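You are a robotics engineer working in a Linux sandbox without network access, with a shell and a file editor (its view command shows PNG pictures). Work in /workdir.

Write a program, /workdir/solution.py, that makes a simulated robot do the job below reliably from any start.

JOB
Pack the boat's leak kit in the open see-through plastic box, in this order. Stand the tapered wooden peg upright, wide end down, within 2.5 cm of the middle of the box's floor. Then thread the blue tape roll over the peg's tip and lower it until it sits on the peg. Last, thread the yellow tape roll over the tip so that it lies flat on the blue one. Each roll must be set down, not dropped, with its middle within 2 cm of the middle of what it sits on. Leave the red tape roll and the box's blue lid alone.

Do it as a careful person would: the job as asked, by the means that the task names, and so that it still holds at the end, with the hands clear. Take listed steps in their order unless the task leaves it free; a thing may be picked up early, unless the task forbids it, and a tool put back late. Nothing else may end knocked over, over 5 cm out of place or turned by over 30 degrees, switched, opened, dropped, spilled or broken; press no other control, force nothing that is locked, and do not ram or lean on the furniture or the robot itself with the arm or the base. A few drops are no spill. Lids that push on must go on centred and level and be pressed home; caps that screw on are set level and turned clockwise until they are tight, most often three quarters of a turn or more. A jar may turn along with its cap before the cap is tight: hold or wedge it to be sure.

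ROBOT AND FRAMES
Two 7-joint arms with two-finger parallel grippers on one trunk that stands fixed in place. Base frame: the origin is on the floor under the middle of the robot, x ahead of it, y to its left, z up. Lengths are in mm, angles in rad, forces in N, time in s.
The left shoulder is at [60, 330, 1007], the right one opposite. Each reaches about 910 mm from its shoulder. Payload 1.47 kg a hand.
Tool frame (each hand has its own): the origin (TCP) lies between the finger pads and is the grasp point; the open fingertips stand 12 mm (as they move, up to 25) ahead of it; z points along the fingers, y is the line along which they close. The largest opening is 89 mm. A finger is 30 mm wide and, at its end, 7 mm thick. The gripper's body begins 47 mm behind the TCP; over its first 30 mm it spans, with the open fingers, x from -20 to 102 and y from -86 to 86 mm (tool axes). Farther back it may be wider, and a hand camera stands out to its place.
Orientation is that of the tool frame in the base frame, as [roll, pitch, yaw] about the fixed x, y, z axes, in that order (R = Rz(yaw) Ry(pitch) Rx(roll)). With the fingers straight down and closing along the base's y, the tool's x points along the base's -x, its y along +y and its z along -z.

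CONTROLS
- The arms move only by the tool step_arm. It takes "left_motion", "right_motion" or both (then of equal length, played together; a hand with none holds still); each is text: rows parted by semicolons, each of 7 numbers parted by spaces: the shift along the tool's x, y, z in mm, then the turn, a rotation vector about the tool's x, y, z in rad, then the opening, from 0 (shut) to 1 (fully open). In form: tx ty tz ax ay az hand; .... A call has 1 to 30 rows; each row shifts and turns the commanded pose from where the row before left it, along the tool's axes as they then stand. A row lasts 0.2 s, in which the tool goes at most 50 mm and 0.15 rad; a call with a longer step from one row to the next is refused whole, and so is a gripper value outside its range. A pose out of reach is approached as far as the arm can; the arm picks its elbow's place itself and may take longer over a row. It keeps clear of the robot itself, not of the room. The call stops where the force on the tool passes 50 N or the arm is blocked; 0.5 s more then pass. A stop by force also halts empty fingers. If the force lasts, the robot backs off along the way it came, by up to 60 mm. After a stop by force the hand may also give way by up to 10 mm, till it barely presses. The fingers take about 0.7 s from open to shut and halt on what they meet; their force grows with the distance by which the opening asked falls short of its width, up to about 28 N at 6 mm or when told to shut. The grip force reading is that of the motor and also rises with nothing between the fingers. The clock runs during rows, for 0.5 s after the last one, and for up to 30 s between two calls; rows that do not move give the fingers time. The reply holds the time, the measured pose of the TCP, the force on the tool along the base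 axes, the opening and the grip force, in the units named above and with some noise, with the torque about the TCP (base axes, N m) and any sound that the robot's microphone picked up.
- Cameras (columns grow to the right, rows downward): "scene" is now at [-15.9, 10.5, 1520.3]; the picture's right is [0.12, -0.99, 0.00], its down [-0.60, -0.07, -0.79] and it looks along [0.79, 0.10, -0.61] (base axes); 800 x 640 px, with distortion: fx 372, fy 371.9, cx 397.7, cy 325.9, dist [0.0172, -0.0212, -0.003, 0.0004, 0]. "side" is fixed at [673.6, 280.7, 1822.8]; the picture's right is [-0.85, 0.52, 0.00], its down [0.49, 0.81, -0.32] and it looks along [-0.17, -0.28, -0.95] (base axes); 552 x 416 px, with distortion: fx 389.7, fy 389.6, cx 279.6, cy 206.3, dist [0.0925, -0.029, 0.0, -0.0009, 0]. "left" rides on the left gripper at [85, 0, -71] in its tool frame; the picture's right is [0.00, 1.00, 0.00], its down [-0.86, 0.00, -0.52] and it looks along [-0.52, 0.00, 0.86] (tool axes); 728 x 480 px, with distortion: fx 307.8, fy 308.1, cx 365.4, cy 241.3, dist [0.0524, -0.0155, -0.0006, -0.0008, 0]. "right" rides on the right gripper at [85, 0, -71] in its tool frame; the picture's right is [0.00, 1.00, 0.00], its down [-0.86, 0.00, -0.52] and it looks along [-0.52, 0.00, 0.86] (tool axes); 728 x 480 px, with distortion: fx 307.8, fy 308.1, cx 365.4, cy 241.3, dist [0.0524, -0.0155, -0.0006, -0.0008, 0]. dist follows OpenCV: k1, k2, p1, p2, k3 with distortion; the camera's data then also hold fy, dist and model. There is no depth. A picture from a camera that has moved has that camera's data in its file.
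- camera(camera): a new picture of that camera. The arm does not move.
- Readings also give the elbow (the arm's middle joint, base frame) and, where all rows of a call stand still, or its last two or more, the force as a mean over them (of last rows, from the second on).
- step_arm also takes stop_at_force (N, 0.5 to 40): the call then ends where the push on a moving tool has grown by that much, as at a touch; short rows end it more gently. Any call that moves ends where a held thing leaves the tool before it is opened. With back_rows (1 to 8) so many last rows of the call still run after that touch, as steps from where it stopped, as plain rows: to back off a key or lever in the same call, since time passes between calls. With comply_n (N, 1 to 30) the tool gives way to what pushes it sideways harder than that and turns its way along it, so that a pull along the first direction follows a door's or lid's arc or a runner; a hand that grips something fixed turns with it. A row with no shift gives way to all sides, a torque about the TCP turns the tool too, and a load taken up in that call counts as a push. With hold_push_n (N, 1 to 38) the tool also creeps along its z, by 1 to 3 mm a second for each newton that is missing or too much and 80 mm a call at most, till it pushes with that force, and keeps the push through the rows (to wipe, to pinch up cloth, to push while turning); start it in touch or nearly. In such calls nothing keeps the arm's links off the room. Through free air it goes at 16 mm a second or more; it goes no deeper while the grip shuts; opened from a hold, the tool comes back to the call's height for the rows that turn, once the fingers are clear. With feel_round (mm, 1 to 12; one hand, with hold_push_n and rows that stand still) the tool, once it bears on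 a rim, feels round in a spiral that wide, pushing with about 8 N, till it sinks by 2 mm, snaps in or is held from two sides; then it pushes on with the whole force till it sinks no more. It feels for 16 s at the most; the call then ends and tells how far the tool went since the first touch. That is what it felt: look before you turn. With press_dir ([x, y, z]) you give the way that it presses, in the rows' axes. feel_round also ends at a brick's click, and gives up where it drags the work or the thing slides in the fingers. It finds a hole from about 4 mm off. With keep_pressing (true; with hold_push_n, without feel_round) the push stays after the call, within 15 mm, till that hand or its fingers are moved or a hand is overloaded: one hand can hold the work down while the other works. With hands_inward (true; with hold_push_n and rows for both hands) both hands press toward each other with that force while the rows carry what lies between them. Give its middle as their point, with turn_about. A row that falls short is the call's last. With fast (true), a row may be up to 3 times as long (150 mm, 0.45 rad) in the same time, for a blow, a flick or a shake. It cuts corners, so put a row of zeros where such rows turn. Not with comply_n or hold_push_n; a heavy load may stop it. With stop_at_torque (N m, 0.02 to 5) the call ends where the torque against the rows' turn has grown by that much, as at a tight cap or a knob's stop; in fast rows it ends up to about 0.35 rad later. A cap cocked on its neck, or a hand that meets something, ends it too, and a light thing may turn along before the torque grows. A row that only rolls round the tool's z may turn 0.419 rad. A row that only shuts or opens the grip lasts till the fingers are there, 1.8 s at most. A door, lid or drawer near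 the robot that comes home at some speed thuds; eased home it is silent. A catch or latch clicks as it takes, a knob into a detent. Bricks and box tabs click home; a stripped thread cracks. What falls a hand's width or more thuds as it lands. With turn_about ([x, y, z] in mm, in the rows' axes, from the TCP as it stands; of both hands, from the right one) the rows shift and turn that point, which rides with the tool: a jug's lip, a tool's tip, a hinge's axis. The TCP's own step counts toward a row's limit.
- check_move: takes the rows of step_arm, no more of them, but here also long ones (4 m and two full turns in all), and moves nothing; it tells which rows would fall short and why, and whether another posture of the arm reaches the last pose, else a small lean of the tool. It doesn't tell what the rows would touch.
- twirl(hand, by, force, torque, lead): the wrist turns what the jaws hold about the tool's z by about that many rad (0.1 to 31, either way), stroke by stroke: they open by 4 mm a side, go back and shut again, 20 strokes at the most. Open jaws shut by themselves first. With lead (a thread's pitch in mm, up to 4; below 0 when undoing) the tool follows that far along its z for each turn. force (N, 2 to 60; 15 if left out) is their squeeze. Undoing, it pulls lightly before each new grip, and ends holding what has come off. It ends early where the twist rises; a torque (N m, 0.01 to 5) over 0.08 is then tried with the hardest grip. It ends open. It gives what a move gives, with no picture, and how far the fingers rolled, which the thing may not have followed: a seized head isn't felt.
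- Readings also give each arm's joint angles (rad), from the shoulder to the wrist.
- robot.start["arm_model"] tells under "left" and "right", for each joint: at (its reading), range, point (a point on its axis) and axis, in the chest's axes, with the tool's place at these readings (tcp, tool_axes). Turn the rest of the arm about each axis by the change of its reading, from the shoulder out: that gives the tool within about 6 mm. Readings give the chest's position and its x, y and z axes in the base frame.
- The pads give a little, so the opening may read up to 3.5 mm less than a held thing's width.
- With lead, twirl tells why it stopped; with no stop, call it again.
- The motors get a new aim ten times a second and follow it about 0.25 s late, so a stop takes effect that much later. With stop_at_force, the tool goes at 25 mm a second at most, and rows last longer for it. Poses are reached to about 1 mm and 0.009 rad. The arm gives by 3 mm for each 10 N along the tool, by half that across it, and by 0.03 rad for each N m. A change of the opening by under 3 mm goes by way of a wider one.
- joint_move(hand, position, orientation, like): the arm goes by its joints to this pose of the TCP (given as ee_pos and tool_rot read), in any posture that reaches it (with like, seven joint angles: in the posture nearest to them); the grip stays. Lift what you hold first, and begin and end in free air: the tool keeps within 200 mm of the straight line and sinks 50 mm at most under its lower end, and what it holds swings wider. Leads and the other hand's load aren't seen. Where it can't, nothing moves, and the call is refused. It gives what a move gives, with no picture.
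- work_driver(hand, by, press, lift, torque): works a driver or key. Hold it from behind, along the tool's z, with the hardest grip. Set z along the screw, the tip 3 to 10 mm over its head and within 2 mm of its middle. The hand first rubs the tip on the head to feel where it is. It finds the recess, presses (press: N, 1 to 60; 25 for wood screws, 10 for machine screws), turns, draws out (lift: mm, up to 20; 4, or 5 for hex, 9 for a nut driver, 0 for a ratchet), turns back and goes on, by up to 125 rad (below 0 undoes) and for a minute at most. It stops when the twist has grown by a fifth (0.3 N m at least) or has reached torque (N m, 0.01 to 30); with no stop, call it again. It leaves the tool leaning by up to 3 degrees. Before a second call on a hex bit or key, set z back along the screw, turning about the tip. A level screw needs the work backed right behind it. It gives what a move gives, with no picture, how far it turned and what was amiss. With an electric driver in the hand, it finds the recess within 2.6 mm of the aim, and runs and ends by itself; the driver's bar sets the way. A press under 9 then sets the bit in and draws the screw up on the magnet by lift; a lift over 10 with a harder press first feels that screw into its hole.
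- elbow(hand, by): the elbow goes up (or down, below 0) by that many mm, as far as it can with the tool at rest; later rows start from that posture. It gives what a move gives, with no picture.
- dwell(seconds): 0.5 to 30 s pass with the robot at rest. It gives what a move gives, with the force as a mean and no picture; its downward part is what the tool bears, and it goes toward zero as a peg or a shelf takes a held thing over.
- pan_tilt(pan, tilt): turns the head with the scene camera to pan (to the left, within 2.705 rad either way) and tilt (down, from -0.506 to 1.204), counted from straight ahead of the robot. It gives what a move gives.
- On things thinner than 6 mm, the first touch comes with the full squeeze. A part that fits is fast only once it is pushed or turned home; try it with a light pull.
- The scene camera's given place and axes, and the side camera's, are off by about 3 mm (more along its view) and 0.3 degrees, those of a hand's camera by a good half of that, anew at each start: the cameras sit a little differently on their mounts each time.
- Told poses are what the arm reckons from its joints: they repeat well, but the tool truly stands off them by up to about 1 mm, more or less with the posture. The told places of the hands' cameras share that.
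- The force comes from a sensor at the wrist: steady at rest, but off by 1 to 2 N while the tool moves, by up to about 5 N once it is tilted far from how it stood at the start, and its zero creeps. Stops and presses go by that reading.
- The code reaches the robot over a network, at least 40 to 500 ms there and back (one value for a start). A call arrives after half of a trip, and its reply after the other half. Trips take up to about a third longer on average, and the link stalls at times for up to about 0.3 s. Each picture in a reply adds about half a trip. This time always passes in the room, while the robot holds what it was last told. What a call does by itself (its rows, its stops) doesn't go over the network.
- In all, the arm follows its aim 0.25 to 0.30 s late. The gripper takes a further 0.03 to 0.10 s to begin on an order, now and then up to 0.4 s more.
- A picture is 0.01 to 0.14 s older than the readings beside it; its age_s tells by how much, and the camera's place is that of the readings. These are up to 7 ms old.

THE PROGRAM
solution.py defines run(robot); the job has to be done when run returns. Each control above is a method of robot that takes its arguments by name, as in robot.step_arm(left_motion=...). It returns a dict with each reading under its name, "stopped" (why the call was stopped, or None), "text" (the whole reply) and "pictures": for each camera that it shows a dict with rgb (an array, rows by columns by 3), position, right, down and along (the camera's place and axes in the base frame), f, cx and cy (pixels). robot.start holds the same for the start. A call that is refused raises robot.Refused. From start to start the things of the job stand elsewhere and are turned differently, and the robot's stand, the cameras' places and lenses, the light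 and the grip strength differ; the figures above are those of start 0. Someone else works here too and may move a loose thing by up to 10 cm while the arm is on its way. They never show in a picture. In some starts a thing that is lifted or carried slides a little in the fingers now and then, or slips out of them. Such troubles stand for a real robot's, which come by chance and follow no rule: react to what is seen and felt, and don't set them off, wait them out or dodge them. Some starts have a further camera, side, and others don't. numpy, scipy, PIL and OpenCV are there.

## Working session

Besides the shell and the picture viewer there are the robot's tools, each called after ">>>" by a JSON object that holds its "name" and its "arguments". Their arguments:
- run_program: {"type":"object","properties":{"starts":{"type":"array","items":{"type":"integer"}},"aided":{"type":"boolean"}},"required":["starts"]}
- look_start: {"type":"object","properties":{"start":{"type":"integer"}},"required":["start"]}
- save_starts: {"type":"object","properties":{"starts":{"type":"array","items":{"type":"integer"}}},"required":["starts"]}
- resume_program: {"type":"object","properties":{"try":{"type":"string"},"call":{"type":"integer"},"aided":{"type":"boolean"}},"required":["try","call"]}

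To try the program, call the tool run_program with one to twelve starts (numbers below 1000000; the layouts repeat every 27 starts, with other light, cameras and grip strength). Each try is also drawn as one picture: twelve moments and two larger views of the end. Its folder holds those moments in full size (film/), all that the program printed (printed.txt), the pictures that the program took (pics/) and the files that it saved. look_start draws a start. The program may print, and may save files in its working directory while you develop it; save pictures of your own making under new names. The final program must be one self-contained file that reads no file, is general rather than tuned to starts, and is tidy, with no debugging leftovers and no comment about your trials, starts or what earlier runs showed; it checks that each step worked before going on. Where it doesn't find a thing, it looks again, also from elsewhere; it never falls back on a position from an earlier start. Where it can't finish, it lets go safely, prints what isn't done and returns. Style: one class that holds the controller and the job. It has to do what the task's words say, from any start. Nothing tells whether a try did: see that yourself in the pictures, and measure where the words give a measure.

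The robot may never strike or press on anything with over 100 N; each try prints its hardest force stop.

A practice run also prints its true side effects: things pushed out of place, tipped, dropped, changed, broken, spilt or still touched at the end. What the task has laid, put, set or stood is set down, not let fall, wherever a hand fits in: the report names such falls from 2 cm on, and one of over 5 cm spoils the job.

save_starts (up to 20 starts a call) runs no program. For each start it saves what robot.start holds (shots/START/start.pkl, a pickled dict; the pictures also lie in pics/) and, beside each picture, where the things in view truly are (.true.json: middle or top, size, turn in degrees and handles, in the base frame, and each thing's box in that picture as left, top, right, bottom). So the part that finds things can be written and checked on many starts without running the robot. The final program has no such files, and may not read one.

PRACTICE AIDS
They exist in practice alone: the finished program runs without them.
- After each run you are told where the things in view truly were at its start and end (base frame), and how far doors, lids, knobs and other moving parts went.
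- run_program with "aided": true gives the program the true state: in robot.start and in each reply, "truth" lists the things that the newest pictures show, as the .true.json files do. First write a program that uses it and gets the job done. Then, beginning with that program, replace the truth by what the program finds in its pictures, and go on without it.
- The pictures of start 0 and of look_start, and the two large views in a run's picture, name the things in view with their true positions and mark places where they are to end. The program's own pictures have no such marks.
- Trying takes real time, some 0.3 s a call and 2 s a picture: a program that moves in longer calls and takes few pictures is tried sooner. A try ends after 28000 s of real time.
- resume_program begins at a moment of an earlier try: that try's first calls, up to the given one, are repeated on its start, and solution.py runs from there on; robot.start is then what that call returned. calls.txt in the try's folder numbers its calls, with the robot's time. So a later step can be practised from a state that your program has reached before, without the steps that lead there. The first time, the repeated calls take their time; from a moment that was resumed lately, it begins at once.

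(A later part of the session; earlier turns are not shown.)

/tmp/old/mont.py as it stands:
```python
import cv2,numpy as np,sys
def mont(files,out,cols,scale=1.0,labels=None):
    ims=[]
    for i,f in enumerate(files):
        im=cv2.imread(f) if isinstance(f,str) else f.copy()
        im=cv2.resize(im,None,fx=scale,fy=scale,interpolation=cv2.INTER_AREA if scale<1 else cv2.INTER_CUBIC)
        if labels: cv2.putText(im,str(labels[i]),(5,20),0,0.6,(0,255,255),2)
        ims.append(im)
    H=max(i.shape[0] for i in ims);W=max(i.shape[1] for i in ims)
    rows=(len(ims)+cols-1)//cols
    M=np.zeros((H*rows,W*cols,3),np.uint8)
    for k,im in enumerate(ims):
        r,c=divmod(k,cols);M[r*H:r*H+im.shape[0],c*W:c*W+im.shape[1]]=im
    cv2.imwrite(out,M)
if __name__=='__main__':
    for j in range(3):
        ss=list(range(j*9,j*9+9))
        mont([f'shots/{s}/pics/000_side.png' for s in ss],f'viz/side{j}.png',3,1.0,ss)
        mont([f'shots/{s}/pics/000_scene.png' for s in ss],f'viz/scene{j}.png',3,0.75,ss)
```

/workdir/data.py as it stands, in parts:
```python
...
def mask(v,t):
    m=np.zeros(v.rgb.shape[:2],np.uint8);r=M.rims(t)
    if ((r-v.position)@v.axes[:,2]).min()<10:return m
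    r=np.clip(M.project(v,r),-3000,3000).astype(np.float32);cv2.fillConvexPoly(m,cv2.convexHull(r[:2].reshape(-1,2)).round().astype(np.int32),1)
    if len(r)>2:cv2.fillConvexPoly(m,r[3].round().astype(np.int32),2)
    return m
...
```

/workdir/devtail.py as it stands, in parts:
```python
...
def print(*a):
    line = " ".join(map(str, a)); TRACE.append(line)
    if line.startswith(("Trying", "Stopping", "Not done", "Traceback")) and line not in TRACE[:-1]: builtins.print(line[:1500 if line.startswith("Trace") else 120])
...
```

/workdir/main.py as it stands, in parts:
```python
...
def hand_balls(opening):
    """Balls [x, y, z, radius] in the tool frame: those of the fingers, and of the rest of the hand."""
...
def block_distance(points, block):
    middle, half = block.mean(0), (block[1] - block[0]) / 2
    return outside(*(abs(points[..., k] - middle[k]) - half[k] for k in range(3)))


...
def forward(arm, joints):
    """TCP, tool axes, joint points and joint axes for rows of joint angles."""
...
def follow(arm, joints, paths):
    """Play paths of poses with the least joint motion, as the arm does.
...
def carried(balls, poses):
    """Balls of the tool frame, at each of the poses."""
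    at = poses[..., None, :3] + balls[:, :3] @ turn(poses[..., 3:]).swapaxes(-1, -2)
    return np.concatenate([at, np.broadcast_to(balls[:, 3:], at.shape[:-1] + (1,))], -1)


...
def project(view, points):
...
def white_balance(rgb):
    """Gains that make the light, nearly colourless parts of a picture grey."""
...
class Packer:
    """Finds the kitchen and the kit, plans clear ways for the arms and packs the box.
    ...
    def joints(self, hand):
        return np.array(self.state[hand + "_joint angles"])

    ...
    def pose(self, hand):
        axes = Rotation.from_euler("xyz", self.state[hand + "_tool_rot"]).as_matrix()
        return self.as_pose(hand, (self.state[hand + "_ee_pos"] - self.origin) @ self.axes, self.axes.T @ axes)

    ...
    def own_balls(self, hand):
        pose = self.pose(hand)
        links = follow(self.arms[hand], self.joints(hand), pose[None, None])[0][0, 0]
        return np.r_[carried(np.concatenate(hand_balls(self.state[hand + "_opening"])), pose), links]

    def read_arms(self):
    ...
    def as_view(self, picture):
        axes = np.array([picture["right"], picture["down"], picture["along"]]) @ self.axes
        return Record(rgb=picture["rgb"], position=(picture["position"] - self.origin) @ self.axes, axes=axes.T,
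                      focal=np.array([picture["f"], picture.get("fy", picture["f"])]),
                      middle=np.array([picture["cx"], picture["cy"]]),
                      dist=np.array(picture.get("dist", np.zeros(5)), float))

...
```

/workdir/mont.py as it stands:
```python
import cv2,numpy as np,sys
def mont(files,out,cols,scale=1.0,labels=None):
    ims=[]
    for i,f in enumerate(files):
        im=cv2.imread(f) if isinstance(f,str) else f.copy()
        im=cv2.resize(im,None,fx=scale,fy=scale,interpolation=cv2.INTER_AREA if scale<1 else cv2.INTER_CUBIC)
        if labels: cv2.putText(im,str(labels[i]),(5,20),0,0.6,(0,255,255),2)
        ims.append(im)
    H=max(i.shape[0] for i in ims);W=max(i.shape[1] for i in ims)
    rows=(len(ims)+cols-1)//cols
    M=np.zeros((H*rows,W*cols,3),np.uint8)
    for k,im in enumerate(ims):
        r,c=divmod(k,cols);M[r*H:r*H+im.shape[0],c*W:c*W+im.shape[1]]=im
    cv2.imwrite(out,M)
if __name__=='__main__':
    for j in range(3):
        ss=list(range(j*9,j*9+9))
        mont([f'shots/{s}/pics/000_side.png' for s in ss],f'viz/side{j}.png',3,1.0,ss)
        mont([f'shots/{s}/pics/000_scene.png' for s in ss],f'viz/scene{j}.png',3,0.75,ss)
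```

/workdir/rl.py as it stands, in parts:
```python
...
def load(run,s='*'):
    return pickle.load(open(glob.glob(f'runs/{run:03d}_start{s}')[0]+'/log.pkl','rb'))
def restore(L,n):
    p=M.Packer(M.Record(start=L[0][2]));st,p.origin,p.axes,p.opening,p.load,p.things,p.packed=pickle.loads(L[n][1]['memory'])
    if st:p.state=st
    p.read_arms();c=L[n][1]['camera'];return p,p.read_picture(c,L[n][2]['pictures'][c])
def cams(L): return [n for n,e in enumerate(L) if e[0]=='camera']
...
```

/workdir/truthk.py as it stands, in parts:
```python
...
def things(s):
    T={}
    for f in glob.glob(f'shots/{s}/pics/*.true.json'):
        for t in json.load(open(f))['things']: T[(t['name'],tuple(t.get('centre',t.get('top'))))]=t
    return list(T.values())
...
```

>>> {"name": "run_program", "arguments": {"starts": [8108,8115], "aided": true}}

```text
start 8108: the program ran to its end; ended at 348 s after 93 calls; force stops 0; side effects: none; picture: runs/024_start8108/film.png
truly, at the start (base frame, mm): softwood bung middle [477.0, -368.0, 947.0], turned 143.0 degrees; blue box top [401.0, -497.0, 914.0], turned -122.0 degrees; insulating tape roll middle [757.0, -343.0, 919.0], turned 108.0 degrees; insulating tape roll middle [645.0, -254.0, 919.0], turned -123.0 degrees; upper basket key middle [475.0, -566.0, 1180.0], slid to -0.0 (shut 0.0, open 3.0); lower basket key middle [475.0, -566.0, 1070.0], slid to -0.0 (shut 0.0, open 3.0); upper air fryer drawer middle [624.0, -522.0, 1179.0], slid to 0.0 (shut 0.0, open 220.0); air fryer heat dial middle [466.0, -558.0, 985.0], turned to 140.0 degrees (shut 0.0, open 210.0); food box middle [401.0, -497.0, 944.0], turned -122.0 degrees; potato middle [603.0, -617.0, 1327.0], turned -105.0 degrees; lower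 air fryer drawer middle [624.0, -522.0, 995.0], slid to 0.0 (shut 0.0, open 220.0); terracotta dish middle [667.0, -610.0, 1312.0], turned -135.0 degrees; air fryer middle [677.0, -620.0, 1102.0], turned -135.0 degrees; potato middle [663.0, -677.0, 1327.0], turned -75.0 degrees; onion middle [738.0, -596.0, 1340.0], turned -135.0 degrees
truly, at the end (base frame, mm): softwood bung middle [755.0, -258.0, 947.0], turned -151.0 degrees; blue box top [401.0, -497.0, 914.0], turned -122.0 degrees; insulating tape roll middle [757.0, -343.0, 919.0], turned 108.0 degrees; insulating tape roll middle [645.0, -254.0, 919.0], turned -123.0 degrees; microwave door middle [116.0, -815.0, 1222.0], turned to 0.0 degrees (shut 0.0, open 100.0); mug cupboard door middle [31.0, -809.0, 874.0], turned to 0.0 degrees (shut 0.0, open 100.0); microwave turntable middle [238.0, -948.0, 1119.0], turned to 0.0 degrees (shut 0.0, open 90.0)
truly, parts that move: upper basket key slides from 0 (shut) to 3 (open) mm: -0 at the start, -0 to -0 on the way, -0 at the end; lower basket key slides from 0 (shut) to 3 (open) mm: -0 at the start, -0 to -0 on the way, -0 at the end; upper air fryer drawer slides from 0 (shut) to 220 (open) mm: 0 at the start, 0 to 0 on the way, 0 at the end; air fryer heat dial turns from 0 (shut) to 210 (open) degrees: 140 at the start, 140 to 140 on the way, 140 at the end; lower air fryer drawer slides from 0 (shut) to 220 (open) mm: 0 at the start, 0 to 0.2 on the way, 0.2 at the end; microwave door turns from 0 (shut) to 100 (open) degrees: 0 at the start, 0 to 0 on the way, 0 at the end; mug cupboard door turns from 0 (shut) to 100 (open) degrees: 0 at the start, 0 to 0 on the way, 0 at the end; microwave stop button slides from 0 (shut) to 2 (open) mm: -0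 at the start, -0 to -0 on the way, -0 at the end
Trying again: the peg is no longer where it was
Trying again: no hand has room to take the peg to the box
Trying again: the box is no longer where it was
Trying again: the peg is not between the fingers
Trying again: the right arm did not get there (stopped in row 4 (right hand): the arm was blocked; the commanded pose is
Trying again: the right arm did not get there (stopped in row 3 (right hand): the arm was blocked (forearm on something 
Not done: stand the peg in the middle of the box
Not done: seat the blue roll on the peg
Not done: lay the yellow roll on the blue one

start 8115: the program ran to its end; ended at 264 s after 108 calls; force stops 0; side effects: none; picture: runs/024_start8115/film.png
truly, at the start (base frame, mm): softwood bung middle [769.0, 269.0, 947.0], turned 22.0 degrees; blue box top [645.0, -140.0, 914.0], turned -90.0 degrees; insulating tape roll middle [670.0, 47.0, 919.0], turned -36.0 degrees; insulating tape roll middle [791.0, 368.0, 919.0], turned -51.0 degrees; upper basket key middle [736.0, -65.0, 1180.0], slid to -0.0 (shut 0.0, open 3.0); lower basket key middle [736.0, -65.0, 1070.0], slid to -0.0 (shut 0.0, open 3.0); food box middle [645.0, -140.0, 944.0], turned -90.0 degrees
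truly, at the end (base frame, mm): softwood bung middle [647.0, -137.0, 951.0], turned 22.0 degrees; blue box top [645.0, -140.0, 914.0], turned -90.0 degrees; insulating tape roll middle [647.0, -137.0, 961.0], turned -33.0 degrees; insulating tape roll middle [647.0, -138.0, 979.0], turned -90.0 degrees; insulating tape roll middle [630.0, 350.0, 919.0], turned -90.0 degrees; food box middle [645.0, -140.0, 944.0], turned -90.0 degrees; upper basket key middle [736.0, -65.0, 1180.0], slid to -0.0 (shut 0.0, open 3.0); lower basket key middle [736.0, -65.0, 1070.0], slid to -0.0 (shut 0.0, open 3.0); microwave door middle [658.0, -494.0, 1222.0], turned to 0.0 degrees (shut 0.0, open 100.0); air fryer heat dial middle [724.0, -65.0, 985.0], turned to 140.0 degrees (shut 0.0, open 210.0); lid middle [700.0, 530.0, 915.0], turned -90.0 degrees
truly, parts that move: upper basket key slides from 0 (shut) to 3 (open) mm: -0 at the start, -0 to -0 on the way, -0 at the end; lower basket key slides from 0 (shut) to 3 (open) mm: -0 at the start, -0 to -0 on the way, -0 at the end; microwave door turns from 0 (shut) to 100 (open) degrees: 0 at the start, 0 to 0 on the way, 0 at the end; air fryer heat dial turns from 0 (shut) to 210 (open) degrees: 140 at the start, 140 to 140 on the way, 140 at the end; upper air fryer drawer slides from 0 (shut) to 220 (open) mm: 0 at the start, 0 to 0 on the way, 0 at the end; lower air fryer drawer slides from 0 (shut) to 220 (open) mm: 0 at the start, 0 to 0 on the way, 0 at the end; dry goods drawer slides from 0 (shut) to 450 (open) mm: 0 at the start, 0 to 0 on the way, 0 at the end; mug cupboard door turns from 0 (shut) to 100 (open) degrees: 0 at the start, 0 to 0 on the way, 0 at the end
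```

```bash
cd /workdir && python -c "
from mont import mont
d='runs/023_start8108/pics/'
f=['009_right','027_scene','030_right','057_right']
mont([d+x+'.png' for x in f],'viz/a.png',2,0.9,f)"; grep -v "^detect" runs/024_start8108/trace.txt | cut -c1-190 | head -80; grep "^detect.*box" runs/024_start8108/trace.txt | head -12
```

```text
match_kitchen(<>) -> True [ 225.37 -578.43  910.  ] -0.7060 [2.3s]
route(left, [-458.    417.07  227.     -0.35    0.      0.  ]) -> [array([-458.  ,  417.07,  227.  ,   -0.35,    0.  ,    0.  ])]  [0.0s]
  #1 t7 l 20r [-458.4  417.1  226.9] [-20.   0.  -0.] F[0.0, 0.1, 0.0] op88.9 g0.1   
route(right, [-132.62 -217.9   227.     -1.05    0.      0.  ]) -> [[ -16.63  206.36  302.72   -2.36    0.     -0.  ] [ -85.05   -5.4   256.85   -1.38    0.1    -0.  ] [-132.62 -201.84  244.
  #2 t13 r 23r [-132.6 -217.9  227.8] [-60.   0.   0.] F[0.3, -0.1, 0.0] op88.9 g0.1   
  #4 camera scene
route(right, [-90.  110.  210.    0.1   0.9   0. ]) -> [[-100.76 -154.41  215.55   -0.76   -0.01    0.  ] [ -66.9   -20.35  170.05   -0.75    0.42    0.  ] [ -68.04   96.51  266.33   -0.28  
  #5 t22 r 25r [-89.1 109.8 209.1] [ 6. 51. -0.] F[-0.3, -2.2, -0.9] op88.9 g0.1   
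  #6 camera right
match_corner(<>) -> None [ 225.37 -576.31  910.  ] -0.7060 [0.0s]
plan(peg) -> <plan right [ 26.38 325.15  63.17  -0.7    0.44  -0.  ] None>  [1.5s]
route(right, [  3.72 344.16 126.61  -0.7    0.44  -0.  ]) -> [[-84.66 134.48 199.36  -0.1    0.56  -0.  ] [-41.93 226.22 220.    -0.39   0.7   -0.  ] [-46.36 261.81 220.    -0.5    0.55  -0.
  #7 t29 r 20r [  3.  344.7 127.4] [-40.  25.  -0.] F[-0.5, -0.7, 0.3] op51.9 g0.2   
  #8 camera right
Trying again: the peg is no longer where it was
route(right, [-132.62 -217.9   227.     -1.05    0.      0.  ]) -> [[ -87.53  190.92  161.02   -0.84    0.33   -0.  ] [ -87.86  118.33  185.41   -0.9     0.22   -0.  ] [-153.85   -2.02  201.
  #9 t35 r 21r [-132.1 -218.7  225.1] [-60.  -0.  -0.] F[0.4, 0.2, 0.0] op51.9 g0.0   
  #11 camera scene
route(right, [-40.  330.  210.    0.    0.9   0. ]) -> [[-109.46  -81.57  220.95   -0.79    0.22    0.  ] [ -86.31   55.62  217.3    -0.52    0.45    0.  ] [ -63.15  192.81  213.65   -0.26  
  #12 t44 r 24r [-38.6 330.  210. ] [-0. 52. -0.] F[-0.1, -2.2, -1.0] op51.9 g0.1   
  #13 camera right
plan(peg) -> None  [3.7s]
route(right, [-132.62 -217.9   227.     -1.05    0.      0.  ]) -> [[ -62.1   192.99  214.25   -0.27    0.68   -0.  ] [ -85.61   56.02  218.5    -0.53    0.45   -0.  ] [-109.11  -80.94  222.
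  #14 t54 r 24r [-129.9 -218.6  227.1] [-59.  -0.   0.] F[0.2, 0.0, 0.1] op51.9 g0.0   
plan(peg) -> None  [3.5s]
Trying again: no hand has room to take the peg to the box
  #16 camera scene
route(right, [-40.  330.  210.    0.    0.9   0. ]) -> [[-129.93 -218.49  227.     -1.04   -0.     -0.  ] [ -84.96   55.76  218.5    -0.52    0.45   -0.  ] [ -40.    330.    210.      0.    
  #17 t66 r 22r [-36.4 330.2 208.9] [-0. 52. -0.] F[-0.4, -2.2, -1.1] op51.9 g0.0   
  #18 camera right
route(right, [-132.62 -217.9   227.     -1.05    0.      0.  ]) -> [[ -60.46  193.14  213.43   -0.26    0.67   -0.  ] [ -84.51   56.13  217.95   -0.52    0.45   -0.  ] [-108.56  -80.89  222.
  #19 t73 r 24r [-134.5 -218.6  227.4] [-60.   0.   0.] F[0.2, 0.1, 0.1] op51.9 g0.1   
route(left, [ 60.  580.  210.   -0.3   0.9   0. ]) -> [[-327.54  456.84  222.68   -0.34    0.23   -0.  ] [-198.36  497.89  218.45   -0.32    0.45   -0.  ] [ -69.18  538.95  214.23   -0.31   
  #20 t78 l 20r [ 60.4 579.5 208.6] [-17.  51.   0.] F[0.1, -0.4, -0.2] op88.9 g0.1   
  #21 camera left
plan(peg) -> <plan right [ 96.56 370.25  62.74  -0.52   0.52  -0.  ] None>  [3.7s]
route(left, [-458.    417.07  227.     -0.35    0.      0.  ]) -> [[ -69.18  538.88  213.2    -0.31    0.67    0.  ] [-198.79  498.28  217.8    -0.33    0.45    0.  ] [-328.39  457.68  222.4
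  #22 t88 l 20r [-459.   418.   226.6] [-20.   0.  -0.] F[-0.3, 0.4, -0.2] op88.9 g0.0   
route(right, [ 66.25 387.75 123.36  -0.52   0.52  -0.  ]) -> [[-111.45  -58.44  201.24   -0.92    0.3     0.  ] [-101.18  100.11  159.6    -0.71    0.3     0.  ] [-145.03  236.21  163.86   -
  #23 t94 r 25r [ 66.4 388.6 124.7] [-30.  30.   0.] F[0.1, -0.8, 0.3] op51.9 g0.0   
  #24 camera right
  #25 t98 r 5r [ 75.5 381.8 105.1] [-30.  30.   0.] F[0.0, -0.9, 0.1] op51.9 g0.0 6.0  
  #26 t101 r 13r [ 96.  370.1  63.4] [-30.  30.  -0.] F[-0.1, -0.9, -0.1] op51.9 g0.0 6.0  
  #27 camera right
  #28 t103 r 3r [ 96.  370.1  63.6] [-30.  30.  -0.] F[0.1, -0.8, -0.1] op28.8 g25.9   
hold(right, <peg [102.8 368.6  37.5] [0. 0. 1.] m0.97 p0.99>) -> None <peg [102.8 368.6  37.5] [ 0. -0.  1.] m0.00 p0.00><peg [-7.4 -2.2 25.9] [ 0.5   0.   -0.86] m0.00 p0.00> [0.0s]
  #29 t104 r 4r [ 97.1 370.2  84.1] [-30.  30.  -0.] F[-0.2, -1.0, -0.5] op28.8 g25.7   
  #30 camera scene
placing(right, <peg [ 73.8 178.6  41.5] [0. 0. 1.] m0.00 p0.00>) -> [ 67.65 175.35  67.6    0.18   0.53  -0.  ]  [0.0s]
route(right, [ 67.65 175.35 163.6    0.18   0.53  -0.  ]) -> [[ 24.55 304.34 104.02  -0.36   0.53  -0.  ] [-35.45 290.13 136.66  -0.17   0.53  -0.  ] [ -5.14 213.86 164.91  -0.18   0.53  -0.
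  #31 t110 r 19r [ 66.9 175.3 162.7] [10. 30. -1.] F[0.0, -1.0, -0.8] op28.8 g25.9   
  #32 camera right
hold(right, <peg [ 73.8 176.4 136.6] [-0.    0.01  1.  ] m0.91 p1.00>) -> None <peg [ 73.8 176.4 136.6] [-0.    0.01  1.  ] m0.00 p0.00><peg [-7.1 -0.1 26.1] [ 0.5   0.   -0.86] m0.00 p0.00>
Trying again: the box is no longer where it was
placing(right, <peg [150.  600.   37.5] [0. 0. 1.] m0.00 p0.00>) -> [145.59 594.65  63.61   0.87   0.53  -0.  ]  [0.0s]
route(right, [145.59 594.65  91.61   0.87   0.53  -0.  ]) -> [[ 43.52 278.25 173.78   0.69   0.53  -0.01] [ 61.02 371.72 173.38   0.66   0.53  -0.01] [ 55.   489.81 140.     0.6    0.53  -0.
  #33 t116 r 24r [144.5 595.4  94.2] [50. 31. -0.] F[0.0, -0.9, -1.2] op28.8 g26.0   
  #34 camera right
route(right, [145.59 594.65  83.61   0.87   0.53  -0.  ]) -> [array([145.59, 594.65,  83.61,   0.87,   0.53,  -0.  ])]  [0.0s]
  #35 t118 r 2r [145.1 594.4  83.5] [50. 30. -0.] F[0.3, -0.8, -1.3] op28.8 g26.1   
  #36 t120 r 6r [145.8 594.3  71. ] [50. 30. -0.] F[0.2, -0.7, -1.2] op28.8 g25.4 3.5  
  #37 t123 r 30r [145.9 595.1  63.8] [50. 30. -0.] F[0.3, -0.9, -0.1] op28.8 g25.6 3.5 stopped in row 14 (right hand): the force on the tool changed by as mu 
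lower(right, [145.59 594.65  63.61   0.87   0.53  -0.  ]) -> 0.18671874840941172  [0.0s]
hold(right, <peg [150.5 600.5  37.6] [-0.01 -0.    1.  ] m0.00 p0.00>) -> None <peg [150.5 600.5  37.6] [-0.01 -0.    1.  ] m0.00 p0.00><peg [-7.2 -0.1 26.1] [ 0.5   0.   -0.86] m0.00 p0.00>
  #39 t126 r 3r [145.9 595.1  63.8] [50. 30. -0.] F[0.2, -0.8, -0.9] op51.7 g0.0   
  #40 t127 r 2r [146.  594.9  68.1] [50. 30. -0.] F[0.1, -0.9, -1.0] op51.7 g0.0   
  #41 t129 r 6r [122.8 567.6 123.2] [50. 30. -0.] F[0.2, -0.7, -1.1] op51.7 g0.0   
route(right, [-132.62 -217.9   227.     -1.05    0.      0.  ]) -> [[ -87.68  308.21  151.51    0.39    0.     -0.  ] [-112.51  194.8   188.99   -0.11    0.18   -0.  ] [-114.12  -36.54  261.
  #42 t136 r 30r [-119.4 -102.2  248.1] [-42.   6.   0.] F[0.3, 0.0, 0.2] op51.7 g0.0   
  #43 t138 r 5r [-132.9 -218.2  228. ] [-60.  -0.  -0.] F[0.3, 0.0, 0.1] op51.7 g0.0   
  #45 camera scene
route(left, [ 60.  580.  210.   -0.3   0.9   0. ]) -> [[-329.13  458.54  222.37   -0.34    0.23   -0.  ] [-199.42  499.02  218.25   -0.33    0.45   -0.  ] [ -69.71  539.51  214.12   -0.31   
  #46 t145 l 20r [ 59.3 580.2 209.4] [-17.  52.  -0.] F[-0.1, -0.4, -0.5] op88.9 g0.0   
  #47 camera left
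plan(peg) -> <plan right [151.11 596.44  67.4    1.67   0.35  -0.01] None>  [6.3s]
route(left, [-458.    417.07  227.     -0.35    0.      0.  ]) -> [[ -70.03  539.41  213.8    -0.31    0.67   -0.  ] [-199.35  498.63  218.2    -0.32    0.45   -0.  ] [-328.68  457.85  222.6
  #48 t158 l 20r [-457.4  416.3  227.1] [-20.   0.   0.] F[0.1, -0.3, -0.1] op88.9 g0.0   
route(right, [153.02 572.5  133.15   1.67   0.35  -0.01]) -> [[-122.3    -0.04  187.95   -0.42    0.07   -0.  ] [-127.53  119.5   180.52    0.31    0.01   -0.  ] [ -81.98  384.24  118.26    
  #49 t165 r 30r [-11.3 444.2 122.2] [70. 14. -1.] F[0.2, -0.1, -0.6] op42.9 g0.1   
  #50 t167 r 6r [153.7 571.6 132.2] [95. 20. -0.] F[0.5, 0.1, -0.6] op42.9 g0.0   
detect(<>, box) -> <box [ 73.8 178.6  34. ] [-0.26  0.96  0.  ] m0.97 p1.00>  [0.1s]
detect(<>, box) -> None  [0.0s]
detect(<>, box) -> None  [0.0s]
detect(<>, box) -> <box [ 75.3 177.2  34. ] [-0.26  0.96  0.  ] m0.97 p1.00>  [0.1s]
detect(<>, box) -> None  [0.0s]
detect(<>, box) -> <box [ 75.3 177.2  34. ] [-0.26  0.96  0.  ] m0.97 p1.00>  [0.1s]
detect(<>, box) -> None  [0.0s]
detect(<>, box) -> <box [ 68.9 181.   34. ] [-0.2   0.98  0.  ] m0.27 p0.99>  [0.1s]
detect(<>, box) -> None  [0.0s]
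detect(<>, box) -> <box [ 73.1 177.7  34. ] [-0.18  0.98  0.  ] m0.40 p0.99>  [0.1s]
detect(<>, box) -> None  [0.0s]
detect(<>, box) -> <box [ 75.3 177.2  34. ] [-0.26  0.96  0.  ] m0.97 p1.00>  [0.1s]
```

View /workdir/viz/a.png

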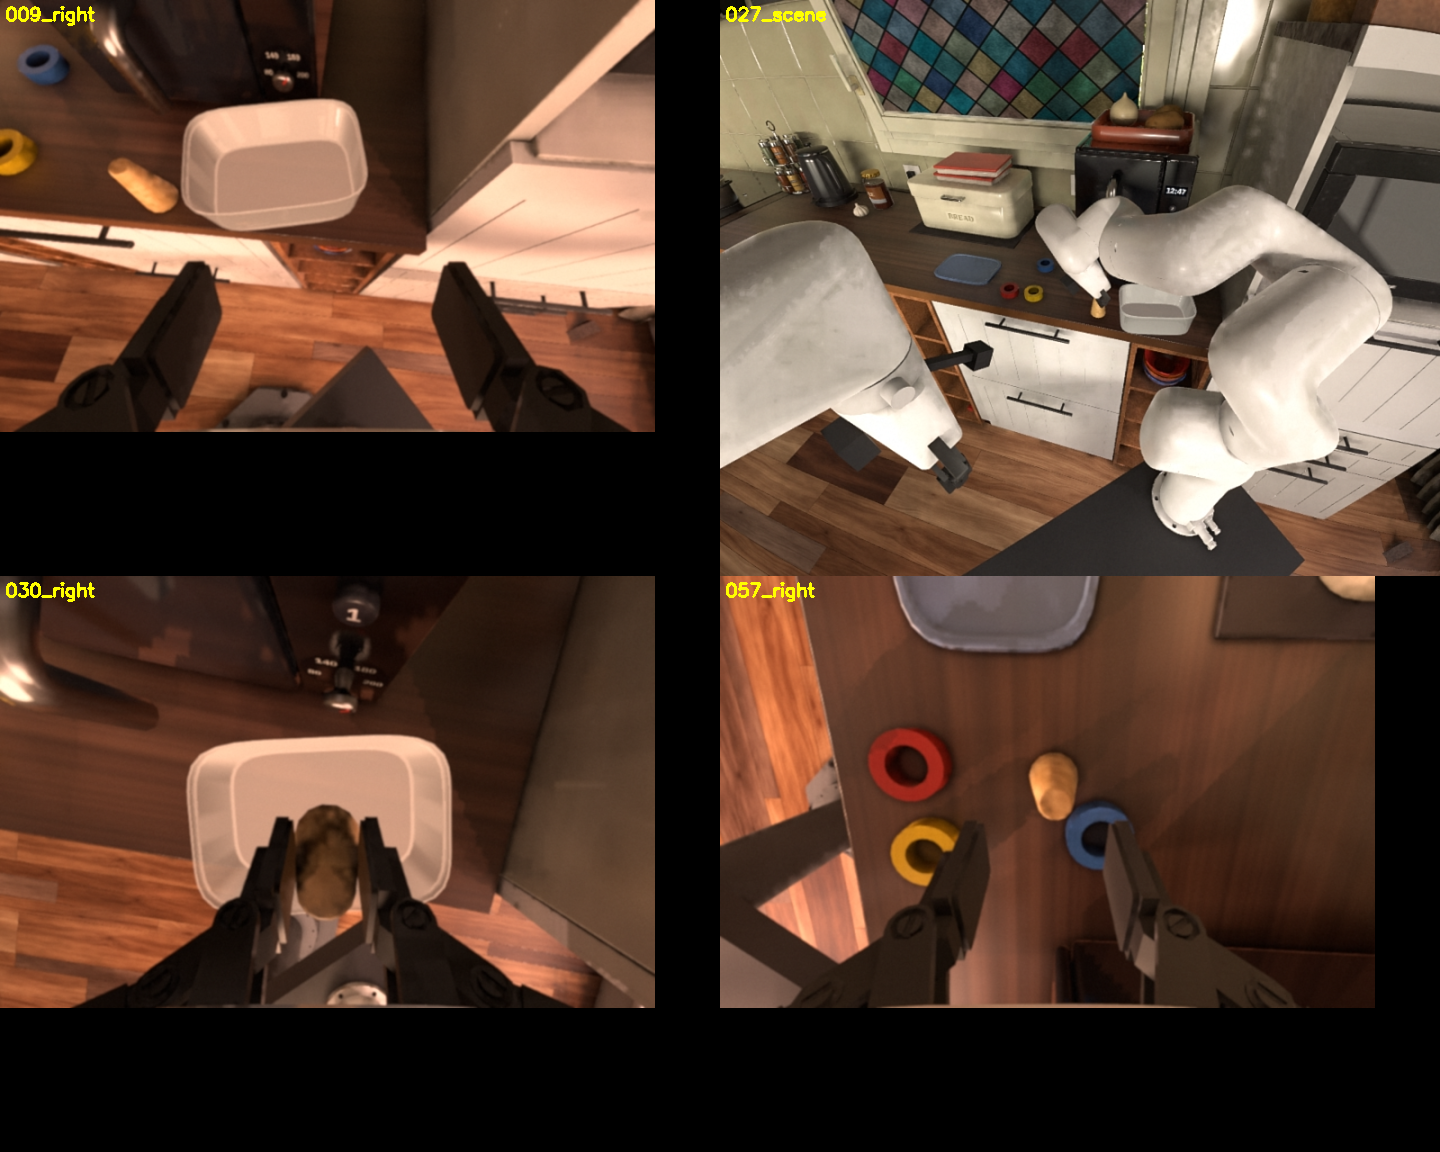

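```bash
cd /workdir && grep -v "^detect" runs/024_start8108/trace.txt | cut -c1-150 | sed -n '81,200p' | grep -E "plan|Trying|stopped"; OMP_NUM_THREADS=1 python - <<'E'
from rl import *
L=load(24,8108)
for c,s in L[0][2]['pictures'].items(): print(c,M.white_balance(s['rgb']))
import os
R=[]
for d in sorted(glob.glob('runs/0*')):
    s=int(d.split('start')[1])
    for c in('left','right','scene'):
        f=f'{d}/pics/000_{c}.png'
        if os.path.exists(f) and (s,c) not in [x[:2] for x in R]:R.append((s,c,f,-np.log(M.white_balance(cv2.imread(f)[...,::-1].copy()))))
A=np.array([x[3] for x in R]);print(len(A))
for c in('left','right','scene'):
    m=np.array([x[1]==c for x in R]);print(c,np.percentile(A[m][:,[0,2]],[0,5,50,95,100],axis=0).T)
mont([f'runs/023_start8108/pics/000_{c}.png' for c in('right','left')],'viz/a.png',2,.8)
E
cat t_link.py; cat truthk.py; ls shots | wc -l
```

```text
plan(peg) -> <plan right [226.64 699.32  61.68   0.7    0.7   -0.  ] None>  [3.9s]
plan(peg) -> <plan right [ 83.65 704.68  62.74   1.05   0.52  -0.  ] None>  [3.8s]
plan(peg) -> <plan right [220.45 754.39  60.36   0.87   0.87  -0.  ] None>  [4.1s]
Trying again: the peg is not between the fingers
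plan(peg) -> <plan right [152.15 596.72  67.29  -1.26  -0.35  -0.  ] None>  [7.0s]
  #70 t241 r 4r [133.6 580.2 132.7] [-71. -20.  -0.] F[0.1, 0.2, -0.2] op42.9 g0.0  stopped in row 4 (right hand): the arm was blocked; the commanded 
Trying again: the right arm did not get there (stopped in row 4 (right hand): the arm was blocked; the commanded pose is now the measured one)
plan(peg) -> None  [6.3s]
plan(peg) -> <plan right [146.56 597.89  62.74   0.7    0.52  -0.  ] None>  [3.7s]
plan(peg) -> <plan right [215.76 698.77  62.24   0.87   0.61  -0.  ] None>  [3.7s]
plan(peg) -> None  [6.4s]
plan(peg) -> None  [6.2s]
Trying again: no hand has room to take the peg to the box
plan(peg) -> <plan right [152.33 597.94  67.67  -1.19  -0.26  -0.  ] None>  [6.6s]
  #91 t341 r 3r [139.1 582.3 137.8] [-67. -15.  -0.] F[0.3, 0.4, 0.0] op42.9 g0.0  stopped in row 3 (right hand): the arm was blocked (forearm on some
Trying again: the right arm did not get there (stopped in row 3 (right hand): the arm was blocked (forearm on something outside); the commanded pose i
scene [0.92 1.   1.09]
right [1. 1. 1.]
left [0.9  1.   1.14]
side [0.94 1.   1.07]
255
left [[-0.06 -0.04  0.01  0.06  0.11]
 [-0.13 -0.07 -0.02  0.05  0.08]]
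right [[-0.08 -0.04  0.01  0.06  0.07]
 [-0.09 -0.07 -0.02  0.05  0.1 ]]
scene [[-0.08 -0.05  0.01  0.06  0.08]
 [-0.11 -0.07 -0.02  0.05  0.08]]
from data import *
L=load(21,5414);p,v=restore(L,36);arm=p.arms['left'];red=p.things['red'];print(red.centre,p.things['lid'].centre)
for n in (1,3,26,28,31,34,35,37,38):
    if 'left_joint angles' not in L[n][2]:continue
    p.state=L[n][2];q=p.joints('left');pose=p.pose('left');links=M.follow(arm,q,pose[None,None])[0][0,0]
    g=M.thing_distance(links[:,:3],red)-links[:,3];_,_,pts,hg=M.forward(arm,q[None])
    print(n,q.round(2),'elbow',pts[0,3].round(),'wrist',pts[0,4].round(),'gap',g.round())
    if n in(28,35):
        p.state=L[n-1][2];rows=np.array([[float(x) for x in r.split()] for r in L[n][1]['left_motion'].split(';')]);po=p.pose('left');pos,R=po[:3],M.turn(po[3:]);path=[]
        for r in rows:pos=pos+R@r[:3];R=R@M.Rotation.from_rotvec(r[3:6]).as_matrix();path.append(p.as_pose('left',pos,R))
        l=M.follow(arm,p.joints('left'),np.array(path+path[-1:]*2)[None])[0][0,-1];print('   predicted elbow',l[1,:3].round(),'gap',(M.thing_distance(l[:,:3],red)-l[:,3]).round())
        print('   pts',pts[0,3:].round().tolist(),'hinges',hg[0,4:].round(2).tolist())
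import json,glob,pickle,numpy as np
def things(s):
    T={}
    for f in glob.glob(f'shots/{s}/pics/*.true.json'):
        for t in json.load(open(f))['things']: T[(t['name'],tuple(t.get('centre',t.get('top'))))]=t
    return list(T.values())
def stand(s):
    """(yaw, t): base = Rz(yaw) @ layout0 + t"""
    s%=27
    if s==8: yaw=np.radians(-45);a=(736,-115);b=(475,-566)
    elif s==21: yaw=np.radians(45);a=(630,300);b=(516,234)
    else:
        yaw=0;a=(630,300)
        T=things(s)+(things(s+27) if s<13 else [])
        k=[t for t in T if t['name']=='lower basket key']
        if k:a=(736,-115);b=k[0]['centre'][:2]
        else:b=[t for t in T if t['name'].startswith('insul') and t['yaw']==-90][0]['centre'][:2]

    R=np.array([[np.cos(yaw),-np.sin(yaw),0],[np.sin(yaw),np.cos(yaw),0],[0,0,1]])
    return yaw,R,np.r_[b,0]-R@np.r_[a,0]
O=np.array([565.,-298,910])
def frame(s):
    yaw,R,t=stand(s); return R,R@O+t
def toK(pic,s):
    R,o=frame(s); p=dict(pic); p['position']=(pic['position']-o)@R
    for k in('right','down','along'):p[k]=pic[k]@R
    return p
def layout(s):
    """true K places of peg, blue, yellow, red, box for a layout"""
    s%=27; R,o=frame(s); out={}
    T=json.load(open(f'shots/{s}/pics/000_scene.true.json'))['things']
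    rolls=[t for t in T if t['name'].startswith('insul')]
    k=lambda c:(np.array(c)-o)@R
    out['peg']=k(T[0]['centre']); b=[t for t in T if t['name']=='blue box'][0]
    out['box']=np.r_[k(b['top'])[:2],np.radians(b['yaw'])-stand(s)[0]]
    out['blue']=k(rolls[0]['centre']);out['yellow']=k(rolls[1]['centre']);out['red']=np.array([65,598,9.]);out['lid']=np.array([135,778,5.])
    return out
40
```

View /workdir/viz/a.png

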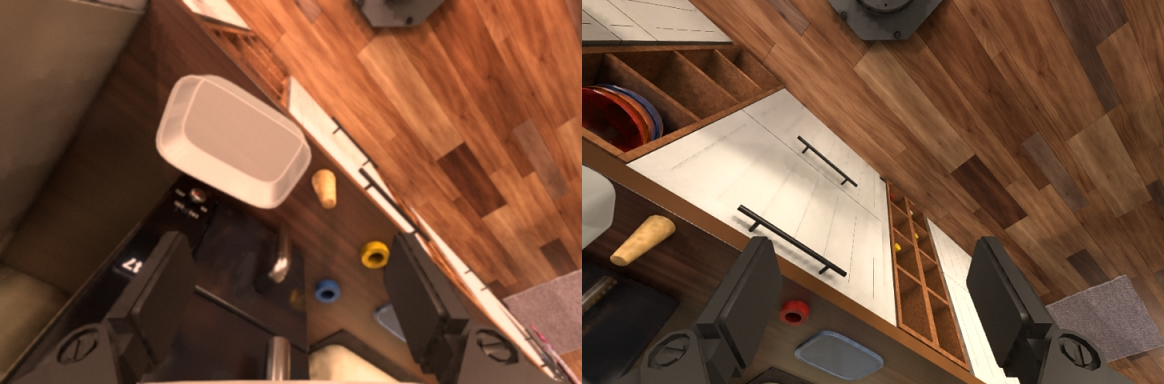

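```bash
cd /workdir && cat > t_wb.py <<'E'
from rl import *
import os
S={}
for f in glob.glob('shots/*/start.pkl'):S[int(f.split('/')[1])]=pickle.load(open(f,'rb'))
for d in sorted(glob.glob('runs/0*')):
    s=int(d.split('start')[1])
    if s not in S and os.path.exists(d+'/log.pkl'):
        st=pickle.load(open(d+'/log.pkl','rb'))[0][2]
        if 'arm_model' in st and 'pictures' in st:S[s]=st
pickle.dump(S,open('/tmp/starts.pkl','wb'))
R={}
for s,st in S.items():
    p=M.Packer(M.Record(start=st));p.read_arms()
    for c,pic in st['pictures'].items():
        v=p.as_view(pic);b=np.concatenate([p.own_balls(h) for h in M.HANDS if c==h or c not in M.HANDS])
        px=M.project(v,b[:,:3]);ok=((px>3)&(px<np.array(v.rgb.shape[1::-1])-3)).all(1)&((b[:,:3]-v.position)@v.axes[:,2]>30)
        col=cv2.blur(v.rgb.astype(np.float32),(9,9))[px[ok,1].astype(int),px[ok,0].astype(int)]+1
        col=col[col.max(1)<245]
        t=np.median(np.log(col/col[:,1:2]),0);w=-np.log(p.gains[c])
        R.setdefault(c,[]).append((s,len(col),t[0],t[2],w[0],w[2],np.median(col[:,1])))
for c,A in R.items():
    A=np.array(A);d=A[:,2:4]-A[:,4:6];print(c,len(A),'n',A[:,1].min(),'diff mean',d.mean(0),'sd',d.std(0),'level',np.percentile(A[:,6],[0,50,100]));print(A[np.argsort(-abs(d).max(1))[:4]])
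E
OMP_NUM_THREADS=1 python t_wb.py; grep -v " OK " /tmp/s_a.txt | cut -c1-250; wc -l /tmp/s_a.txt
```

```text
scene 68 n 58.0 diff mean [0. 0.] sd [0.01 0.01] level [ 33.16  44.75 109.04]
[[  32.     99.     -0.01    0.06   -0.      0.04   48.15]
 [   2.    109.      0.06   -0.04    0.04   -0.03   38.57]
 [8108.    110.      0.1    -0.11    0.08   -0.09   70.02]
 [  30.    105.     -0.06    0.03   -0.05    0.02   49.  ]]
right 68 n 28.0 diff mean [ 0.02 -0.01] sd [0.04 0.03] level [26.1  36.66 54.25]
[[8108.     28.      0.34   -0.23   -0.     -0.     37.39]
 [  21.     28.      0.01   -0.09   -0.01   -0.04   37.4 ]
 [  35.     28.     -0.02    0.07   -0.01    0.03   41.21]
 [  33.     28.      0.11   -0.05    0.07   -0.02   26.1 ]]
left 68 n 28.0 diff mean [ 0.02 -0.01] sd [0.01 0.01] level [25.38 35.31 50.59]
[[  21.     28.      0.02   -0.07   -0.     -0.03   35.05]
 [  23.     28.      0.07   -0.05    0.03   -0.03   31.69]
 [5414.     28.      0.03    0.03   -0.01    0.02   25.38]
 [1022.     28.      0.08   -0.1     0.04   -0.07   32.89]]
side 68 n 4.0 diff mean [ 0.02 -0.03] sd [0.02 0.03] level [ 25.62  56.88 129.36]
[[  25.    111.      0.08   -0.14    0.03   -0.04   59.56]
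 [  20.    105.      0.1    -0.18    0.06   -0.09   56.57]
 [   6.     61.      0.06   -0.09    0.02   -0.     85.8 ]
 [8108.    103.      0.1    -0.15    0.06   -0.06   53.02]]
18 lay 18 FAIL cpu 95 picks 0 retries 7 short 0 sigma 79@210 ['peg->[265.  89.  38.]'] ['no hand has room to take the peg to the box']
58 lay 18 FAIL cpu 157 picks 0 retries 7 short 0 sigma 58@89 ['peg->[228. 108.  38.]', 'box->[ 64. 215.  34.]'] ['no hand has room to take the peg to the box', 'the peg does not stay put']
78 /tmp/s_a.txt
```

>>> {"name": "save_starts", "arguments": {"starts": [9000,9001,9002,9003,9004,9005,9006,9007,9008,9009,9010,9011,9012,9013,9014,9015,9016,9017,9018,9019]}}

```text
shots/9000: start.pkl, pics/000_scene.true.json, pics/000_right.true.json, pics/000_left.true.json, pics/000_side.true.json
shots/9001: start.pkl, pics/000_scene.true.json, pics/000_right.true.json, pics/000_left.true.json, pics/000_side.true.json
shots/9002: start.pkl, pics/000_scene.true.json, pics/000_right.true.json, pics/000_left.true.json, pics/000_side.true.json
shots/9003: start.pkl, pics/000_scene.true.json, pics/000_right.true.json, pics/000_left.true.json, pics/000_side.true.json
shots/9004: start.pkl, pics/000_scene.true.json, pics/000_right.true.json, pics/000_left.true.json, pics/000_side.true.json
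shots/9005: start.pkl, pics/000_scene.true.json, pics/000_right.true.json, pics/000_left.true.json, pics/000_side.true.json
shots/9006: start.pkl, pics/000_scene.true.json, pics/000_right.true.json, pics/000_left.true.json, pics/000_side.true.json
shots/9007: start.pkl, pics/000_scene.true.json, pics/000_right.true.json, pics/000_left.true.json, pics/000_side.true.json
shots/9008: start.pkl, pics/000_scene.true.json, pics/000_right.true.json, pics/000_left.true.json, pics/000_side.true.json
shots/9009: start.pkl, pics/000_scene.true.json, pics/000_right.true.json, pics/000_left.true.json, pics/000_side.true.json
shots/9010: start.pkl, pics/000_scene.true.json, pics/000_right.true.json, pics/000_left.true.json, pics/000_side.true.json
shots/9011: start.pkl, pics/000_scene.true.json, pics/000_right.true.json, pics/000_left.true.json, pics/000_side.true.json
shots/9012: start.pkl, pics/000_scene.true.json, pics/000_right.true.json, pics/000_left.true.json, pics/000_side.true.json
shots/9013: start.pkl, pics/000_scene.true.json, pics/000_right.true.json, pics/000_left.true.json, pics/000_side.true.json
shots/9014: start.pkl, pics/000_scene.true.json, pics/000_right.true.json, pics/000_left.true.json, pics/000_side.true.json
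shots/9015: start.pkl, pics/000_scene.true.json, pics/000_right.true.json, pics/000_left.true.json, pics/000_side.true.json
shots/9016: start.pkl, pics/000_scene.true.json, pics/000_right.true.json, pics/000_left.true.json, pics/000_side.true.json
shots/9017: start.pkl, pics/000_scene.true.json, pics/000_right.true.json, pics/000_left.true.json, pics/000_side.true.json
shots/9018: start.pkl, pics/000_scene.true.json, pics/000_right.true.json, pics/000_left.true.json, pics/000_side.true.json
shots/9019: start.pkl, pics/000_scene.true.json, pics/000_right.true.json, pics/000_left.true.json, pics/000_side.true.json
```

```bash
cd /workdir && OMP_NUM_THREADS=1 python - <<'E'
from data import *
L=load(24,8108)
for n in cams(L):
    if L[n][1]['camera']!='right':continue
    p,v=restore(L,n);b=M.carried(M.hand_balls(p.state['right_opening'])[0],p.pose('right'))
    lg=np.log(cv2.blur(v.rgb.astype(np.float32),(9,9))+25);lg-=lg[...,1:2].copy();px=M.project(v,b[:,:3]).astype(int)
    out=[n,np.median(lg[px[:,1],px[:,0]],0)]
    if 'box' in p.things:
        m=(mask(v,p.things['box'])==1)&(v.rgb.min(2)>90)
        if m.sum()>500:out+=['box',np.median(lg[m],0),np.median(v.rgb[m],0)]
    print(*out)
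p,v=restore(L,cams(L)[-1]);arm=p.arms['right']
def lg(links):
    G=np.array([M.block_distance(links[:,:3],B)-links[:,3] for B in M.FIXTURES]);return G.min(0).round(),G.argmin(0)
for n,e in enumerate(L):
    if e[0]=='step_arm' and 'blocked' in (e[2]['stopped'] or ''):
        for m in(n-2,n):
            p.state=L[m][2];q=p.joints('right');pose=p.pose('right');links=M.follow(arm,q,pose[None,None])[0][0,0]
            print(m,pose,q,*lg(links));
        _,_,pts,hg=M.forward(arm,q[None]);print(pts[0,3:].round(),hg[0,3:]);print(links.round())
E
cat t_percep.py t_dist.py | head -60
```

```text
6 [ 0.26  0.   -0.17] box [ 0.24  0.   -0.17] [188. 141. 116.]
8 [ 0.24  0.   -0.16] box [ 0.26  0.   -0.17] [200. 149. 123.]
13 [ 0.26  0.   -0.17] box [ 0.25  0.   -0.16] [198. 148. 122.]
18 [ 0.26  0.   -0.17] box [ 0.25  0.   -0.16] [191. 143. 117.]
24 [ 0.23  0.   -0.15] box [ 0.25  0.   -0.16] [211. 158. 130.]
27 [ 0.25  0.   -0.16] box [ 0.24  0.   -0.16] [206. 156. 128.]
32 [ 0.18  0.   -0.11] box [ 0.25  0.   -0.17] [210. 158. 130.]
34 [ 0.23  0.   -0.22]
51 [ 0.23  0.   -0.18]
53 [ 0.23  0.   -0.18]
55 [ 0.25  0.   -0.2 ]
57 [ 0.21  0.   -0.16]
60 [ 0.23  0.   -0.19]
80 [ 0.24  0.   -0.2 ]
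82 [ 0.23  0.   -0.19]
68 [-132.33 -217.78  226.4    -1.05   -0.      0.  ] [ 0.18 -1.36 -0.61  1.89 -0.9   2.35  1.16] [248. 304. 138. 170. 200. 230. 270. 310. 306.] [ 2  2  1  1  1  1  1  1 12]
70 [133.61 580.15 132.7   -1.24  -0.35  -0.  ] [ 0.36  0.69 -0.65  1.02  0.73  1.46  1.81] [191. 195.  24.  28.  57.  62.  88. 129. 176.] [1 8 3 3 3 8 8 8 8]
[[-171.  243.  297.]
 [  97.  461.  358.]
 [  97.  461.  358.]
 [ 150.  532.  273.]] [[-0.53  0.76 -0.38]
 [ 0.83  0.56 -0.03]
 [-0.52  0.79  0.33]
 [-0.11  0.32 -0.94]]
[[-231.  150.  197.  100.]
 [-171.  243.  297.  100.]
 [ 128.  486.  347.   50.]
 [  97.  460.  359.   56.]
 [  60.  435.  360.   58.]
 [  23.  410.  361.   60.]
 [ -27.  376.  363.   62.]
 [ -77.  343.  365.   64.]
 [-126.  309.  367.   67.]]
89 [-132.89 -217.63  227.3    -1.05   -0.      0.01] [ 0.24 -1.4  -0.58  1.88 -0.92  2.39  1.19] [242. 293. 139. 171. 199. 228. 266. 304. 297.] [ 2  2  1  1  1  1  1  1 12]
91 [139.06 582.33 137.8   -1.17  -0.27  -0.  ] [ 0.14  0.76 -0.3   0.78  0.46  1.54  1.89] [176. 162.  33.  24.  44.  53.  67. 102. 145.] [1 8 3 3 3 8 8 8 8]
[[-136.  239.  275.]
 [ 108.  473.  369.]
 [ 108.  473.  369.]
 [ 155.  546.  282.]] [[-0.64  0.74 -0.2 ]
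 [ 0.75  0.66  0.05]
 [-0.65  0.72  0.25]
 [-0.11  0.24 -0.96]]
[[-214.  148.  186.  100.]
 [-136.  239.  276.  100.]
 [ 135.  501.  357.   50.]
 [ 108.  473.  370.   56.]
 [  74.  443.  367.   58.]
 [  40.  414.  365.   60.]
 [  -5.  374.  362.   62.]
 [ -50.  335.  358.   64.]
 [ -95.  296.  355.   67.]]
import pickle,time,sys,numpy as np,main as M
from truthk import *
np.set_printoptions(precision=1,suppress=True)
for s in map(int,sys.argv[1:]) if len(sys.argv)>1 else range(40):
    d=pickle.load(open(f'shots/{s}/start.pkl','rb'));p=M.Packer(M.Record(start=d));t=time.time()
    ok=p.match_kitchen([d['pictures'][c] for c in('scene','left','right')]);R,o=frame(s);t=time.time()-t
    k=np.array([130,320,0]);err=(p.origin+p.axes@k-o)@R-k
    p.read_arms();l=layout(s);out=''
    for c in('scene','side'):
        v=p.read_picture(c,d['pictures'][c]);p.things={};p.notice(v)
        out+=' | '+' '.join(f"{n[:3]} {np.linalg.norm(p.things[n].centre[:2]-l[n][:2]):.0f}/{p.things[n].match:.2f}{'!' if n in M.ROUND and p.things[n].axis[2]<.9 else ''}" if n in p.things else n[:3]+' -' for n in('box','lid','peg','blue','yellow','red'))
    print(s,ok,err[:2],f'{np.degrees(np.arcsin((R.T@p.axes)[1,0])):.2f} {t:.0f}s'+out)
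from data import *
import sys
from scipy.spatial.transform import Rotation as R
for d in sorted(glob.glob(sys.argv[1])):
    if not glob.glob(d+'/log.pkl'):continue
    s=int(d.split('start')[1]);L=pickle.load(open(d+'/log.pkl','rb'));prev=layout(s);out=d[5:];last={};inh={}
    for n in cams(L):
        mem=M.Record(**dict(zip('st origin axes opening load things packed'.split(),pickle.loads(L[n][1]['memory']))))
        if mem.st is None:continue
        T=true_things(L[n][2],s,mem,prev);held={l.name:h for h,l in mem.load.items() if l};c=L[n][1]['camera']
        closing=n+1<len(L) and L[n+1][1].get(c+'_motion','').endswith(' 0.0000') and not held
        for k,t in T.items():
            w=mem.origin+mem.axes@t.centre
            def tool(h):return (w-mem.st[h+'_ee_pos'])@R.from_euler('xyz',mem.st[h+'_tool_rot']).as_matrix()
            if k in held:
                q=tool(held[k]);last.pop(k,0)
                if k in inh and (np.linalg.norm(q-inh[k])>2 or t.tilt>2):out+=f' | #{n} {k} slid {(q-inh[k]).round()} tilt {t.tilt}'
                inh[k]=q
            else:
                if k in last and np.linalg.norm(w-last[k])>4:out+=f' | #{n} {k} moved {((w-last[k])@mem.axes).round()} tilt {t.tilt}'
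                last[k]=w;inh.pop(k,0)
                if closing:inh[k]=tool(c)
    print(out)
```

```bash
cd /workdir && ls runs/023_start8108/film runs/024_start8108/film | head -40; python -c "
import cv2,glob
from mont import mont
f=sorted(glob.glob('runs/023_start8108/film/*'))
ims=[cv2.imread(f[k])[130:400,270:650] for k in (8,4)]
mont(ims,'viz/a.png',2,2)"
```

```text
runs/023_start8108/film:
00_0s.png
01_14s.png
02_41s.png
03_52s.png
04_71s.png
05_99s.png
06_123s.png
07_158s.png
08_185s.png
09_227s.png
10_265s.png
11_298s.png

runs/024_start8108/film:
00_0s.png
01_14s.png
02_37s.png
03_59s.png
04_78s.png
05_104s.png
06_123s.png
07_167s.png
08_207s.png
09_250s.png
10_306s.png
11_348s.png
```

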